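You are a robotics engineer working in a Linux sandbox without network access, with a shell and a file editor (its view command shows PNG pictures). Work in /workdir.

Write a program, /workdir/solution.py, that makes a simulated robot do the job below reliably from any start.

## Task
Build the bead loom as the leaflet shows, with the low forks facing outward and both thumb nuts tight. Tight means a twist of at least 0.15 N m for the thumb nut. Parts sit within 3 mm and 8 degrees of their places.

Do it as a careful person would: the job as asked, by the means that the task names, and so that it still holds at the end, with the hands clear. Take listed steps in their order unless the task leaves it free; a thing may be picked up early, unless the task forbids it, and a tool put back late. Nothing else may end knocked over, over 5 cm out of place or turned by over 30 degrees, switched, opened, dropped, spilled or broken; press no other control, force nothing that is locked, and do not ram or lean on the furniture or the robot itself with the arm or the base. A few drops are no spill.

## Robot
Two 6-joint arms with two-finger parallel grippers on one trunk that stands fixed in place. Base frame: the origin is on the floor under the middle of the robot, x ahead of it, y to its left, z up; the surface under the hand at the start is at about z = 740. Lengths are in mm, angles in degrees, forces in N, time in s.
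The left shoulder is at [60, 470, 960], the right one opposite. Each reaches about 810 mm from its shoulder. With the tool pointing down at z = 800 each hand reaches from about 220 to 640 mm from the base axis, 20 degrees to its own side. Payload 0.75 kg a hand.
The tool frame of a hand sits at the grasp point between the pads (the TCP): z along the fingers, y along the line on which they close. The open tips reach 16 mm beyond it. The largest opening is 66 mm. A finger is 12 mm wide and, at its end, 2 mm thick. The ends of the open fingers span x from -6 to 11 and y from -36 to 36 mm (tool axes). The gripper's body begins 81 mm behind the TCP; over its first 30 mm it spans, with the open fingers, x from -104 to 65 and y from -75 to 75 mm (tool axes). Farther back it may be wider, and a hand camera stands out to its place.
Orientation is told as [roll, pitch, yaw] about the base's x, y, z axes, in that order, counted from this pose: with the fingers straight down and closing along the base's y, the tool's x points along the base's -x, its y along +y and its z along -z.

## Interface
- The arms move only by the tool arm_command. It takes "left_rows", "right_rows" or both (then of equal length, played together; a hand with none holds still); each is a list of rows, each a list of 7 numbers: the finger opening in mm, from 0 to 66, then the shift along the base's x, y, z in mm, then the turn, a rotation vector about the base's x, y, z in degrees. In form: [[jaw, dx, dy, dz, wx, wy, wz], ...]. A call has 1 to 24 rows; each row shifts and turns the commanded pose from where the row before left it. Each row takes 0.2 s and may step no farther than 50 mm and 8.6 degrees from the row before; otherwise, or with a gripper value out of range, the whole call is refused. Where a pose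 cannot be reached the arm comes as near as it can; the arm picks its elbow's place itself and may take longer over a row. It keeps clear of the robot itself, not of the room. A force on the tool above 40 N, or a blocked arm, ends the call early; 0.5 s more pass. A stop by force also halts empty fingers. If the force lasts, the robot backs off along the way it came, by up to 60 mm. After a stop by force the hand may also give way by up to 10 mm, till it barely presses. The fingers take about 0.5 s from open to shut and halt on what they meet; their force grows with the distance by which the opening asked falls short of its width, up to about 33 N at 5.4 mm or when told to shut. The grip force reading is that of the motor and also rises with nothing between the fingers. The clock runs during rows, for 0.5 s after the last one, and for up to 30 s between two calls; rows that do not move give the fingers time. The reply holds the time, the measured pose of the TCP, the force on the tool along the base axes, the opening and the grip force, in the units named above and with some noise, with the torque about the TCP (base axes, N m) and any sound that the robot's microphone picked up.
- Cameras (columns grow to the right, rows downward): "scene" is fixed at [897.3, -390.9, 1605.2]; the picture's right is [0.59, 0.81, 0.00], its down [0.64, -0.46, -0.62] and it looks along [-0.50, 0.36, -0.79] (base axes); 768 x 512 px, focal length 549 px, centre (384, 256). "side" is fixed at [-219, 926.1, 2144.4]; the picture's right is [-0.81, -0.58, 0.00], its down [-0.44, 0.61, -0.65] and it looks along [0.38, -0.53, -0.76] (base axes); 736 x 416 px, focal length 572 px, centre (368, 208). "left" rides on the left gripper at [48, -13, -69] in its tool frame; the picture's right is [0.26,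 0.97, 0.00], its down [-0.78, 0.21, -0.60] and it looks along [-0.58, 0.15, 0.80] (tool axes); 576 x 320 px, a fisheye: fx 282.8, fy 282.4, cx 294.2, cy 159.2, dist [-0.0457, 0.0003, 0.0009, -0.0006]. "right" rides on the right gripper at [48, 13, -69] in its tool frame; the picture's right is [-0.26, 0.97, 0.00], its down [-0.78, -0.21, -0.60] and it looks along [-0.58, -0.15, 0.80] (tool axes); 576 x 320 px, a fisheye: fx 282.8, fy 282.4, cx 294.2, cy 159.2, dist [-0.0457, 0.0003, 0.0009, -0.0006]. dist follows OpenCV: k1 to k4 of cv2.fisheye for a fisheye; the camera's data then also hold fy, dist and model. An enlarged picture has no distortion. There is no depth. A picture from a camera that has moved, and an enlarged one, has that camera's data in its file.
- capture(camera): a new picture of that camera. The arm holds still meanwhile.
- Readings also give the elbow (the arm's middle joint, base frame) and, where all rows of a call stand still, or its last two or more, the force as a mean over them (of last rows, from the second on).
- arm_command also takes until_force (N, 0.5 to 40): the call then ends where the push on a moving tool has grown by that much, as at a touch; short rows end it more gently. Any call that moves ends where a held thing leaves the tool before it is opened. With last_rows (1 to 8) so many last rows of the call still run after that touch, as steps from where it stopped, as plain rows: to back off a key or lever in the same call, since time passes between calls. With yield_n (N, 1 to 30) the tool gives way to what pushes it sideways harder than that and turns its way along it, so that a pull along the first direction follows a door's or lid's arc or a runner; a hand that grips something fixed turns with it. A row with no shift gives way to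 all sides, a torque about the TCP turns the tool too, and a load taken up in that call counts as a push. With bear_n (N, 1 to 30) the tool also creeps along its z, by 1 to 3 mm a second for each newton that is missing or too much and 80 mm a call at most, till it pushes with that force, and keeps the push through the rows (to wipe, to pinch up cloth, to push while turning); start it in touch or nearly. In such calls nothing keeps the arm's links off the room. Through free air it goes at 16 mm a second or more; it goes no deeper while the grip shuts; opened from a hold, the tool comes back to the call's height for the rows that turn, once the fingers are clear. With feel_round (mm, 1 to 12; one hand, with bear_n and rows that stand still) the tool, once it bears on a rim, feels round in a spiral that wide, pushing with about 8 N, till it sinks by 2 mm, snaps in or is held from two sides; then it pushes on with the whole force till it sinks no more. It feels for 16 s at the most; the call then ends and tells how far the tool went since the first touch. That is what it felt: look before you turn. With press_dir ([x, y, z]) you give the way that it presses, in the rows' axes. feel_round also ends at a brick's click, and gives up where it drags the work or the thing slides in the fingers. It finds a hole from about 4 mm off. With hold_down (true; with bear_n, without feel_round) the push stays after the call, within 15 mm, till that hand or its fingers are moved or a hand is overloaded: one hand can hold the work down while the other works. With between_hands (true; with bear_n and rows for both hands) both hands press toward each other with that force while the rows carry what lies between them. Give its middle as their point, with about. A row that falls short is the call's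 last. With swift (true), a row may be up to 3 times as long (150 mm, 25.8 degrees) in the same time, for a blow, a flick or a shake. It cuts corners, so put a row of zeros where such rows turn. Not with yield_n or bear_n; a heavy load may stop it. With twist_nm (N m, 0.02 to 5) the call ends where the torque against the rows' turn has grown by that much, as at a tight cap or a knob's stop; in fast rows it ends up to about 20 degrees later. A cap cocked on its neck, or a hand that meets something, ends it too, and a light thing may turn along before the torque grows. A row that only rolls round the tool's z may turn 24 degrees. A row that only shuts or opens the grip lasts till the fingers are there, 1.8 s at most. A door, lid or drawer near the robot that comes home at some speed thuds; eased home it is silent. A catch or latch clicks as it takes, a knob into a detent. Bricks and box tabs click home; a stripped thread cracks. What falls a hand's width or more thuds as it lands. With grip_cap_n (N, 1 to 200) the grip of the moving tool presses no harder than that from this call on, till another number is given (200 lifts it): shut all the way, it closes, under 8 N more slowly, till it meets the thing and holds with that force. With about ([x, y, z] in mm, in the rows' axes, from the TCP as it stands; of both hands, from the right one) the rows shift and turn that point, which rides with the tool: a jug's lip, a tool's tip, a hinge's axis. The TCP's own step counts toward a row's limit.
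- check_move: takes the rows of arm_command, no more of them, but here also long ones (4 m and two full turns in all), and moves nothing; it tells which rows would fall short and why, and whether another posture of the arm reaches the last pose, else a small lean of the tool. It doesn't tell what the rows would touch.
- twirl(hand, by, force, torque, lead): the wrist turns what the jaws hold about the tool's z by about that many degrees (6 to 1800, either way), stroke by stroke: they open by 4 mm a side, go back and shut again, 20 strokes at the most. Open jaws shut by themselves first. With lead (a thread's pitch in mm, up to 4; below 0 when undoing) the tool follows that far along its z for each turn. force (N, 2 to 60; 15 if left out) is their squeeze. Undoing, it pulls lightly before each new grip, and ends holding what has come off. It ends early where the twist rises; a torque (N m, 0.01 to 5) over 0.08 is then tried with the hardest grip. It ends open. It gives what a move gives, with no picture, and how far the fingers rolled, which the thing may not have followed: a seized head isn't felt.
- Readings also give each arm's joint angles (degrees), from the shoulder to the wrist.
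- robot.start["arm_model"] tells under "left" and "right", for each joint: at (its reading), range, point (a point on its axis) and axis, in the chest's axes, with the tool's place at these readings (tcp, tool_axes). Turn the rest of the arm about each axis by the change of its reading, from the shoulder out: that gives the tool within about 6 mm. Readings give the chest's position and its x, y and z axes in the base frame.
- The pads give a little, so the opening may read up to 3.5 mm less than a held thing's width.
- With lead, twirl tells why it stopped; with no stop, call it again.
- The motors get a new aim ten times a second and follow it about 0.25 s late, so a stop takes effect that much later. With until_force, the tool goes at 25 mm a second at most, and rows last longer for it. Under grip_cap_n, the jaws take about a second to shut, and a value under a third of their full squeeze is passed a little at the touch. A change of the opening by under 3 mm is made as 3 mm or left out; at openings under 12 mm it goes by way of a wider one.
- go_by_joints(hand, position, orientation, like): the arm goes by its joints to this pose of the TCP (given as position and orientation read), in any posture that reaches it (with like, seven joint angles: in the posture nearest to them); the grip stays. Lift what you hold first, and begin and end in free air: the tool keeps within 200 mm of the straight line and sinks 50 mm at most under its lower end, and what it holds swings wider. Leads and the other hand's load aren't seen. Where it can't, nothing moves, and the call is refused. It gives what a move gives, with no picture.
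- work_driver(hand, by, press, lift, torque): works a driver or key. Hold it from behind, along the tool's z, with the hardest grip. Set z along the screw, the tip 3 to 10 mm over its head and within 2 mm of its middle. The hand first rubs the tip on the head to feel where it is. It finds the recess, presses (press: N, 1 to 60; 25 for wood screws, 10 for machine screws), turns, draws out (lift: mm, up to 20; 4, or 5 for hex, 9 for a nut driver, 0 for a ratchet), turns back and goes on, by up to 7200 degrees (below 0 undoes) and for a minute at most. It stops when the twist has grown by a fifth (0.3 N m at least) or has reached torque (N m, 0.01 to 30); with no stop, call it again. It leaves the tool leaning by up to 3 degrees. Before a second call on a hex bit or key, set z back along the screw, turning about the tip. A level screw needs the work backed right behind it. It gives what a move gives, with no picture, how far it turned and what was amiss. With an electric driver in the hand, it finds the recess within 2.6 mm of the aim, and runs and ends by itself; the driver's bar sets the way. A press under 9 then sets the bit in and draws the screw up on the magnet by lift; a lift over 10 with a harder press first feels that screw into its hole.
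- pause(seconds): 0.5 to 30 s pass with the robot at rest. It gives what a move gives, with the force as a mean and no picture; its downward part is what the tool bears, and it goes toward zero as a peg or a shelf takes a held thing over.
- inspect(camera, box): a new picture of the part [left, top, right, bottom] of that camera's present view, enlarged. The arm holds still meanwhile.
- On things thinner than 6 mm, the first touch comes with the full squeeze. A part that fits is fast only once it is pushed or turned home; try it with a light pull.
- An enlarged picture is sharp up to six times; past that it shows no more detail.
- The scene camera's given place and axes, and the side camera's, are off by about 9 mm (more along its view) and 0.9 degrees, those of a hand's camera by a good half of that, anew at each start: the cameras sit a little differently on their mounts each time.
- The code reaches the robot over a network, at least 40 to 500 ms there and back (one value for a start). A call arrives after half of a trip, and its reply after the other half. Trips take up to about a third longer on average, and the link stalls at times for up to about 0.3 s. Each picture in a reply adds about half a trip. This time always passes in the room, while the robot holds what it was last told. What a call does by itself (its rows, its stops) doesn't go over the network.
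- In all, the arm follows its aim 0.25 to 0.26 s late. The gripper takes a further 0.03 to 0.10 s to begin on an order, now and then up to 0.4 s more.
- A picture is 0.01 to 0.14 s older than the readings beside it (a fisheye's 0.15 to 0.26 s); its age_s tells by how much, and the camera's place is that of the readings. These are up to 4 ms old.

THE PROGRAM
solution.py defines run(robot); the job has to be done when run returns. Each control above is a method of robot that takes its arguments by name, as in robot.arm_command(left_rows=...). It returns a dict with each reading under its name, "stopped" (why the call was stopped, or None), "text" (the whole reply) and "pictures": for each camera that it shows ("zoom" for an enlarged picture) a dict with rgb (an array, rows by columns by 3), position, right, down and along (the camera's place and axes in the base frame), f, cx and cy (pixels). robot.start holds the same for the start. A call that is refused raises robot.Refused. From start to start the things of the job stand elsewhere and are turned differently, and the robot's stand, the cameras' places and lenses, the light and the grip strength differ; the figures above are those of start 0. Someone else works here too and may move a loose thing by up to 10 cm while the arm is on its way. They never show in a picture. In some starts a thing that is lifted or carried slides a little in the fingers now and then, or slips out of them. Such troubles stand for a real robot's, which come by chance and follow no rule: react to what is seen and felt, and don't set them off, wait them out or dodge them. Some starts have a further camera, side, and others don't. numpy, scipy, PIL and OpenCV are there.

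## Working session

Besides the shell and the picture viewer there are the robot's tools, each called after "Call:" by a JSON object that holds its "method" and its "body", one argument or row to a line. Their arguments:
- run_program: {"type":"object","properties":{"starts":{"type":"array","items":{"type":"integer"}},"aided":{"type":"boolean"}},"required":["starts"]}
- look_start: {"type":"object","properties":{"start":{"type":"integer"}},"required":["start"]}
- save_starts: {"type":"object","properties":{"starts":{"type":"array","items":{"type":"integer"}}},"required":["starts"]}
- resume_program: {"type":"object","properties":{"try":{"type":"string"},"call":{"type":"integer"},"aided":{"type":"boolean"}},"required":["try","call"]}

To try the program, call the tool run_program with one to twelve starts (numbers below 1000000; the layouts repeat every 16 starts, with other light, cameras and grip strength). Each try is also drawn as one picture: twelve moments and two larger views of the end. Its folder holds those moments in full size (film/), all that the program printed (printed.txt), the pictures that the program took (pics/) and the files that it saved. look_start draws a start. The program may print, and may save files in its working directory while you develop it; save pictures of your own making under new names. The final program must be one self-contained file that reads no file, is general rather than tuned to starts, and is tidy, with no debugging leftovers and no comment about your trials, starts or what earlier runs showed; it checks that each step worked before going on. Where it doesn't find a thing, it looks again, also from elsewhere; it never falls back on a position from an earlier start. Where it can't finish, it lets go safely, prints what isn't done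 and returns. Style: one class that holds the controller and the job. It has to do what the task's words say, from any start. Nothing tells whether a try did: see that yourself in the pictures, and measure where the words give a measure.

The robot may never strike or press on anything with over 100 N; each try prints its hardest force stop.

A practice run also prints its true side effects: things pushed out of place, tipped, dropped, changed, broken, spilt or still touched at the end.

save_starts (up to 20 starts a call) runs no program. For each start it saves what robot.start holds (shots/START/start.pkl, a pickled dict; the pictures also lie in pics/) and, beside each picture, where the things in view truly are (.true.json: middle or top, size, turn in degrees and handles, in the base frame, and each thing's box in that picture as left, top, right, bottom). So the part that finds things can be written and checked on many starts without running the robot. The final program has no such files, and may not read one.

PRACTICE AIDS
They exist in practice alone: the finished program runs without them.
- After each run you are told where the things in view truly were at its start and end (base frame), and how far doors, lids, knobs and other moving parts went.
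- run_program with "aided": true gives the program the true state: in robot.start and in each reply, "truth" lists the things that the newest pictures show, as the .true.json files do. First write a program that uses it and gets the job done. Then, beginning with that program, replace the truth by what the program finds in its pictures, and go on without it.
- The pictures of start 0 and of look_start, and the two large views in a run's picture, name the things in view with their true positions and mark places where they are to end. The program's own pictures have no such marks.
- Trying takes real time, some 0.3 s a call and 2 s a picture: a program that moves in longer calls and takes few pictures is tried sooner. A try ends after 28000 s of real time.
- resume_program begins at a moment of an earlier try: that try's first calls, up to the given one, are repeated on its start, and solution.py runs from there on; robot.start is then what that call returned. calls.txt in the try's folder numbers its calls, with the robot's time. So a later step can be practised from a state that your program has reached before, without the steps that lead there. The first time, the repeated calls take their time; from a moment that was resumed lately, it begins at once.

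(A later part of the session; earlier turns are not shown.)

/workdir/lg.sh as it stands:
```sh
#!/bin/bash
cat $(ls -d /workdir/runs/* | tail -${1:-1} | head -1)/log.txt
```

Call:
{"method": "run_program", "body": {
  "starts": [17]
}}

```text
start 17: the program ran to its end; ended at 161 s after 57 calls; force stops 0; side effects: none; picture: runs/039_start17/film.png
truly, at the start (base frame, mm): loom base middle [465.0, 56.0, 773.0], turned 71.0 degrees; loom upright middle [485.0, 403.0, 790.0], turned -113.0 degrees; loom upright middle [419.0, 431.0, 790.0], turned -113.0 degrees; loom upright middle [448.0, 315.0, 790.0], turned -113.0 degrees; loom upright middle [381.0, 342.0, 790.0], turned -113.0 degrees; warp roller middle [511.0, -214.0, 761.0], turned -86.0 degrees; spring bar middle [514.0, -264.0, 759.0], turned -86.0 degrees; warp roller middle [517.0, -314.0, 761.0], turned -86.0 degrees; spring bar middle [521.0, -364.0, 759.0], turned -86.0 degrees; teal thread spool middle [276.0, 166.0, 758.0], turned -124.0 degrees; red thread spool middle [307.0, -426.0, 758.0], turned -23.0 degrees; bead cup middle [366.0, -365.0, 754.0], turned 90.0 degrees; thumb nut middle [300.0, 396.0, 746.0], turned -93.0 degrees; thumb nut middle [303.0, -209.0, 746.0], turned 19.0 degrees; parts block middle [435.0, 376.0, 749.0], turned -113.0 degrees
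truly, at the end (base frame, mm): loom base middle [465.0, 56.0, 773.0], turned 71.0 degrees; loom upright middle [485.0, 403.0, 790.0], turned -113.0 degrees; loom upright middle [419.0, 431.0, 790.0], turned -113.0 degrees; loom upright middle [448.0, 315.0, 790.0], turned -113.0 degrees; loom upright middle [381.0, 342.0, 790.0], turned -113.0 degrees; warp roller middle [511.0, -214.0, 761.0], turned -86.0 degrees; spring bar middle [514.0, -264.0, 759.0], turned -86.0 degrees; warp roller middle [517.0, -314.0, 761.0], turned -86.0 degrees; spring bar middle [521.0, -364.0, 759.0], turned -86.0 degrees; teal thread spool middle [276.0, 166.0, 758.0], turned -124.0 degrees; red thread spool middle [307.0, -426.0, 758.0], turned -23.0 degrees; bead cup middle [366.0, -365.0, 754.0], turned 90.0 degrees; thumb nut middle [300.0, 396.0, 746.0], turned -93.0 degrees; thumb nut middle [303.0, -209.0, 746.0], turned 19.0 degrees; bar cradle middle [516.0, -290.0, 751.0], turned -86.0 degrees; parts block middle [435.0, 376.0, 749.0], turned -113.0 degrees
```

```bash
cd /workdir; ./lg.sh | cut -c1-200 | head -120
```

```text
[8]   match base pic1 far 1s 0.83@451,44,7/71/t1 0.82@451,44,7/71/t1 0.59@397,60,8/-107/t1 0.54@550,-52,3/-90/t1
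[8]   match base pic2 far 1s 0.83@451,44,7/71/t1 0.39@588,467,34/177/t3 0.39@562,480,27/-4/t3 0.38@544,445,26/-1/t1
[8]   match base pic3 far 1s 0.41@465,-236,26/1/t1 0.36@381,-252,62/172/t1 0.30@650,-269,23/-175/t3 0.28@428,-275,11/170/t2
[8]   match base pic4 far 1s 0.90@464,67,21/71/t0 0.90@464,67,21/71/t0 0.56@464,67,22/-109/t0 0.54@470,69,31/-109/t2
[8]   match base pic5 far 1s 0.92@464,67,21/71/t0 0.48@464,67,21/-109/t0 0.46@407,86,21/-109/t0 0.32@301,374,17/90/t1
[8]   match base pic6 far 1s 0.91@464,67,21/71/t0 0.50@464,67,21/-109/t0 0.42@367,-263,11/2/t2 0.40@631,-251,27/-176/t1
[11]   fit1 pic7  score 0.95 n 167 sur 1.7 [ 4.4  2.5  7.  -0.4  0.3  0. ]
[11]   match base pic7 close 1s 0.83@470,64,24/67/t2 0.49@470,64,24/-113/t2 0.32@448,12,22/-113/t2 0.32@457,32,22/-113/t2
[11]   fit2 pic7 base score 0.83 n 310 sur 0.0 [-0. -0. -0.  0. -0. -0.]
[11] RECOG base True [464.  67. 761.] 55
[14]   fit3 pic8  score 0.94 n 167 sur 2.0 [ 3.4  3.5  7.2 -0.4  0.3 -0.1]
[14]   fit4 pic8 base score 0.86 n 259 sur 3.2 [-6.6 -3.2 -3.   0.4 -0.1 -0.3]
[17]   fit5 pic9  score 0.91 n 169 sur 2.8 [-0.2  9.   5.   0.3  0.2  0.3]
[17]   fit6 pic9 base score 0.86 n 194 sur 2.0 [-1.3 -1.  -0.1 -0.5  0.3 -0.3]
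[20]   fit7 pic10 base score 0.83 n 288 sur 2.8 [-1.  -2.6 -0.5 -0.3  0.1 -0.2]
[20]   fit8 pic1 base score 0.83 n 152 sur 2.4 [-16.1 -12.7 -18.4  -1.8   0.2   0.7]
[20]   fit9 pic2 base score 0.84 n 180 sur 1.1 [ 0.  -0.1  0.5 -0.2  0.1  0.1]
[20]   fit10 pic3 base score 0.76 n 39 sur 0.7 [-0.1  0.2  0.  -0.1  0.  -0. ]
[20]   fit11 pic4 base score 0.91 n 304 sur 1.6 [-2.7  9.2 -2.8 -0.2  0.2  0.5]
[20]   fit12 pic5 base score 0.92 n 300 sur 0.4 [-0.1 -0.1 -0.3 -0.   0.1  0. ]
[20]   fit13 pic6 base score 0.91 n 242 sur 0.4 [ 0.1  0.   0.1 -0.  -0.1  0. ]
[24]   fit14 pic11  score 0.92 n 162 sur 1.5 [ 1.3 -4.1 -0.5  0.6 -0.1  0.3]
[24]   fit15 pic11 base score 0.83 n 263 sur 1.4 [ -0.  -10.3 -13.8  -3.1  -1.1   0.9]
[27]   fit16 pic12  score 0.93 n 163 sur 2.3 [ 4.7  0.5  3.6 -0.1  0.8  0.4]
[27]   fit17 pic12 base score 0.79 n 257 sur 2.1 [ 2.8  3.4  0.8 -0.7  0.5 -0.4]
[30]   fit18 pic13  score 0.90 n 163 sur 0.8 [-0.3  0.  -0.3 -0.  -0.2  0.1]
[30]   fit19 pic13 base score 0.89 n 261 sur 1.3 [ 0.7 -1.2  0.  -0.3 -0.  -0.2]
[30]   fit20 pic1 base score 0.80 n 217 sur 0.3 [ 0.1  0.2 -0.2  0.   0.  -0. ]
[30]   fit21 pic2 base score 0.83 n 182 sur 0.7 [-0.1 -0.3  0.3 -0.   0.   0. ]
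[30]   fit22 pic3 base score 0.77 n 46 sur 0.3 [ 0.   0.1 -0.1 -0.   0.  -0. ]
[30]   fit23 pic4 base score 0.90 n 304 sur 0.2 [-0.  0. -0. -0. -0. -0.]
[30]   fit24 pic5 base score 0.92 n 300 sur 0.3 [-0. -0. -0.  0.  0.  0.]
[30]   fit25 pic6 base score 0.91 n 242 sur 0.4 [ 0.1  0.   0.1 -0.  -0.   0. ]
[30]   match parts block pic1 far 3s 0.83@436,387,52/-113/t0 0.66@436,388,50/67/t1 0.21@712,-39,47/-90/t0 0.21@719,78,49/92/t2
[30]   match parts block pic2 far 3s 0.78@435,383,55/-113/t1 0.78@435,383,55/-113/t1 0.45@440,397,48/67/t3 0.40@446,411,52/70/t2
[30]   match parts block pic3 far 2s 0.28@344,-303,47/-87/t0 0.26@342,-279,47/98/t1 0.25@441,-179,48/-113/t0 0.25@342,-276,46/-83/t1
[30]   match parts block pic4 far 3s 0.70@435,384,53/-113/t1 0.31@731,-115,49/90/t2 0.29@734,-87,48/90/t0 0.26@731,-148,50/92/t2
[30]   match parts block pic5 far 3s 0.72@435,384,55/-113/t1 0.72@435,384,54/-113/t1 0.37@397,295,51/-113/t1 0.25@442,378,48/67/t2
[30]   match parts block pic6 far 3s 0.31@518,-272,47/-86/t0 0.28@523,-273,42/94/t1 0.25@549,-231,49/-175/t1 0.22@732,-158,47/-89/t2
[34]   match parts block pic14 close 2s 0.69@436,384,55/-113/t1 0.69@436,384,55/-113/t1 0.32@434,378,50/67/t1 0.22@487,353,48/-28/t0
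[34]   fit26 pic14 parts block score 0.69 n 530 sur 0.1 [-0.   0.   0.1  0.  -0.   0. ]
[34] RECOG parts block True [436. 387. 792.] 55
[34]   match bar cradle pic1 far 3s 0.40@425,362,16/-108/t1 0.37@423,361,17/-113/t1 0.33@404,290,16/68/t0 0.31@408,314,16/71/t1
[34]   match bar cradle pic2 far 2s 0.60@435,393,14/-113/t1 0.43@436,391,16/-110/t1 0.36@418,339,16/-110/t2 0.28@438,409,13/76/t0
[34]   match bar cradle pic3 far 2s 0.75@518,-282,17/-86/t0 0.74@519,-282,17/-86/t1 0.53@520,-288,14/94/t1 0.52@520,-288,16/94/t1
[34]   match bar cradle pic4 far 3s 0.67@517,-284,14/-86/t0 0.59@517,-279,14/94/t0 0.59@516,-280,14/94/t0 0.59@516,-280,13/94/t0
[34]   match bar cradle pic5 far 2s 0.54@434,384,13/-112/t1 0.48@431,386,15/67/t0 0.43@441,411,14/68/t1 0.26@623,152,16/-0/t0
[34]   match bar cradle pic6 far 3s 0.70@517,-284,14/-86/t0 0.61@517,-280,14/94/t0 0.61@517,-280,14/94/t0 0.60@517,-279,15/94/t0
[38]   match bar cradle pic15 close 2s 0.68@524,-283,20/-86/t1 0.68@524,-283,20/-86/t1 0.59@524,-283,19/94/t1 0.58@524,-283,20/93/t1
[38]   fit27 pic15 bar cradle score 0.68 n 588 sur 0.1 [-0. -0.  0.  0. -0.  0.]
[38] RECOG bar cradle True [ 518. -282.  757.] 55
[38]   match teal spool pic1 far 1s
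[38]   match teal spool pic2 far 1s
[38]   match teal spool pic3 far 1s
[38]   match teal spool pic4 far 1s 0.78@275,172,19/-0/t1 0.76@275,172,19/-0/t0 0.75@274,172,18/-0/t0
[38]   match teal spool pic5 far 1s 0.76@274,172,18/-2/t0 0.75@275,173,19/-2/t0
[38]   match teal spool pic6 far 1s
[42]   fit28 pic16 base score 0.85 n 202 sur 0.8 [ 0.3 -0.6  0.4 -0.  -0.   0. ]
[42]   match teal spool pic16 close 1s 0.71@278,172,20/-0/t0 0.71@278,172,20/-1/t0 0.70@278,172,20/-1/t0
[42]   fit29 pic16 teal spool score 0.72 n 96 sur 1.7 [-0.4  0.5  1.3 -0.  -0.2 -0.5]
[42] RECOG teal spool True [275. 172. 759.] 55
[42]   match red spool pic1 far 1s
[42]   match red spool pic2 far 1s
[42]   match red spool pic3 far 1s
[42]   match red spool pic4 far 2s
[42]   match red spool pic5 far 1s
[42]   match red spool pic6 far 1s 0.77@311,-419,18/0/t0 0.76@311,-419,18/0/t0
[46]   fit30 pic17 bar cradle score 0.62 n 191 sur 1.9 [ 1.1 -3.1  0.1  0.2  0.2  0.1]
[46]   match red spool pic17 close 1s 0.72@314,-423,20/1/t1
[46]   fit31 pic17 red spool score 0.75 n 96 sur 1.4 [-0.2  0.1  1.  -0.  -0.4  2. ]
[46] RECOG red spool True [ 311. -419.  758.] 55
[46]   match thumb nut pic1 far 1s 0.53@302,411,9/-2/t0 0.49@302,409,10/-0/t0 0.29@759,-2,8/0/t0 0.26@708,11,9/-3/t0
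[46]   match thumb nut pic2 far 1s 0.63@302,409,10/7/t0 0.62@302,411,9/15/t0 0.32@692,157,9/0/t0 0.27@534,100,33/-4/t0
[46]   match thumb nut pic3 far 1s 0.30@470,-383,34/0/t0 0.24@240,-248,9/0/t0 0.23@758,-34,9/-0/t0 0.21@561,-360,18/-0/t0
[46]   match thumb nut pic4 far 1s 0.40@307,-204,8/0/t0 0.40@307,-203,9/-0/t0 0.23@580,-355,34/-0/t0 0.23@573,-181,34/0/t0
[46]   match thumb nut pic5 far 1s 0.70@298,403,9/0/t0 0.69@298,403,9/0/t0 0.27@602,186,33/0/t0 0.26@462,286,33/-2/t0
[46]   match thumb nut pic6 far 1s 0.45@307,-203,9/0/t0 0.42@307,-203,9/0/t0 0.26@324,-411,47/-0/t0 0.24@581,-355,34/1/t0
[50]   fit32 pic18 parts block score 0.71 n 464 sur 1.2 [-0.1  0.2 -0.9 -0.1 -0.  -0. ]
[50]   match thumb nut pic18 close 0s 0.57@305,404,9/-0/t0 0.57@305,404,9/0/t0 0.21@337,341,9/-0/t0 0.17@342,351,9/-0/t0
[50]   fit33 pic18 thumb nut score 0.72 n 48 sur 0.6 [-0.2 -0.1  0.4 -0.1 -0.1  1.4]
[50] RECOG thumb nut True [298. 403. 749.] 55
[50]   match thumb nut pic1 far 1s 0.28@758,-40,9/-0/t0 0.27@759,-1,9/-1/t0 0.27@757,-13,9/-0/t0 0.25@706,6,9/-0/t0
[50]   match thumb nut pic2 far 1s 0.34@693,157,9/0/t0 0.30@534,100,33/-13/t0 0.30@372,309,33/0/t0 0.19@355,313,8/1/t0
[50]   match thumb nut pic3 far 1s 0.29@474,-379,34/2/t0 0.25@245,-248,9/0/t0 0.23@758,-34,8/-0/t0 0.19@561,-361,18/0/t0
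[50]   match thumb nut pic4 far 1s 0.39@307,-204,9/-0/t0 0.23@579,-355,34/-0/t0 0.22@573,-181,34/0/t0 0.20@364,-378,9/-0/t0
[50]   match thumb nut pic5 far 1s 0.27@297,403,9/0/t0 0.26@605,185,33/0/t0 0.24@458,287,33/0/t0 0.22@290,177,9/0/t0
[50]   match thumb nut pic6 far 1s 0.45@307,-203,9/0/t0 0.42@307,-203,9/0/t0 0.27@581,-355,34/0/t0 0.26@324,-411,47/-0/t0
[54]   fit34 pic19 bar cradle score 0.67 n 244 sur 2.7 [-0.7  3.5 -0.   0.6  0.   0.1]
[54]   match thumb nut pic19 close 1s 0.75@309,-203,9/0/t0 0.75@309,-203,9/0/t0 0.73@309,-203,9/-0/t0 0.73@309,-203,9/-0/t0
[54]   fit35 pic19 thumb nut score 0.86 n 51 sur 0.3 [-0.1 -0.   0.2  0.  -0.  -0. ]
[54] RECOG thumb nut True [ 307. -203.  749.] 55
[54]   match bead cup pic1 far 1s 0.44@533,71,39/0/t1 0.32@457,310,39/-0/t0 0.31@509,344,14/0/t0 0.29@299,376,15/-0/t0
[54]   match bead cup pic2 far 1s 0.41@533,71,39/0/t1 0.33@457,310,39/-2/t0 0.30@755,349,15/0/t0 0.30@303,376,15/-0/t1
[54]   match bead cup pic3 far 1s 0.33@494,-355,25/-0/t0 0.32@483,-384,24/0/t1 0.31@547,-381,24/0/t0 0.29@544,-344,25/-0/t1
[54]   match bead cup pic4 far 2s 0.64@370,-361,15/-0/t0 0.63@370,-362,14/-0/t0 0.60@371,-357,15/0/t0 0.58@556,114,39/-0/t0
[54]   match bead cup pic5 far 1s 0.57@556,114,39/-0/t0 0.36@289,177,15/0/t0 0.31@503,412,39/-0/t0 0.31@297,175,53/0/t1
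[54]   match bead cup pic6 far 1s 0.75@371,-359,15/-0/t1 0.75@372,-359,15/0/t1 0.74@372,-359,15/0/t0 0.34@550,-228,24/0/t0
[57]   fit36 pic20 bar cradle score 0.68 n 303 sur 1.2 [-0.3 -0.6 -0.3 -0.1  0.1  0.1]
[57]   match bead cup pic20 close 1s 0.87@372,-361,16/0/t1 0.87@372,-361,16/0/t1 0.86@372,-361,16/0/t1 0.86@372,-361,16/1/t1
[57]   fit37 pic20 bead cup score 0.87 n 119 sur 0.8 [-0.1  0.   0.4  0.1 -0.2  0.1]
[57] RECOG bead cup True [ 371. -359.  755.] 55
[57] Traceback (most recent call last):
  File "/workdir/devrun.py", line 107, in guarded
    try: f()
         ~^^
  File "solution.py", line 8, in job
    finally: d.compare(layout(int(os.getcwd().split('start')[-1])%16))
             ~~~~~~~~~^^^^^^^^^^^^^^^^^^^^^^^^^^^^^^^^^^^^^^^^^^^^^^^^
  File "/workdir/devrun.py", line 99, in compare
    m=carry(s.pose(t),t.kind.shape.middle); tr=min((x for x in truth if key in x['name']),key=lambda x:length((m-x['centre'])[:2]))
                                               ~~~^^^^^^^^^^^^^^^^^^^^^^^^^^^^^^^^^^^^^^^^^^^^^^^^^^^^^^^^^^^^^^^^^^^^^^^^^^^^^^^^^
ValueError: min() iterable argument is empty

[57] left zeros [-0.66 -0.33  0.57  1.72 -1.51  3.22] mount [-2.11  5.31  5.66  0.42 -0.32  0.06] eye [ 2.7  -4.82  6.46 -0.26  0.07  0.33]
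[57] right zeros [-1.08 -0.57  0.22  4.99 -1.36 -3.25] mount [-0.17 -1.71 -2.    0.17 -0.37 -0.1 ] eye [-2.7   3.68  0.17  0.15  0.51 -0.03]
[57] base [468.2  62.5 744. ] [ 0.1 -0.5 71.2]
[57] parts block [437.7 383.7 746.7] [   0.6    0.3 -112.4]
[57] bar cradle [ 521.6 -283.8  743.8] [  0.4  -0.4 -85.9]
[57] teal spool [279.  170.5 742.9] [ 0.1 -0.6 -1. ]
[57] red spool [ 313.2 -421.9  742.6] [-0.4 -1.   3.1]
```

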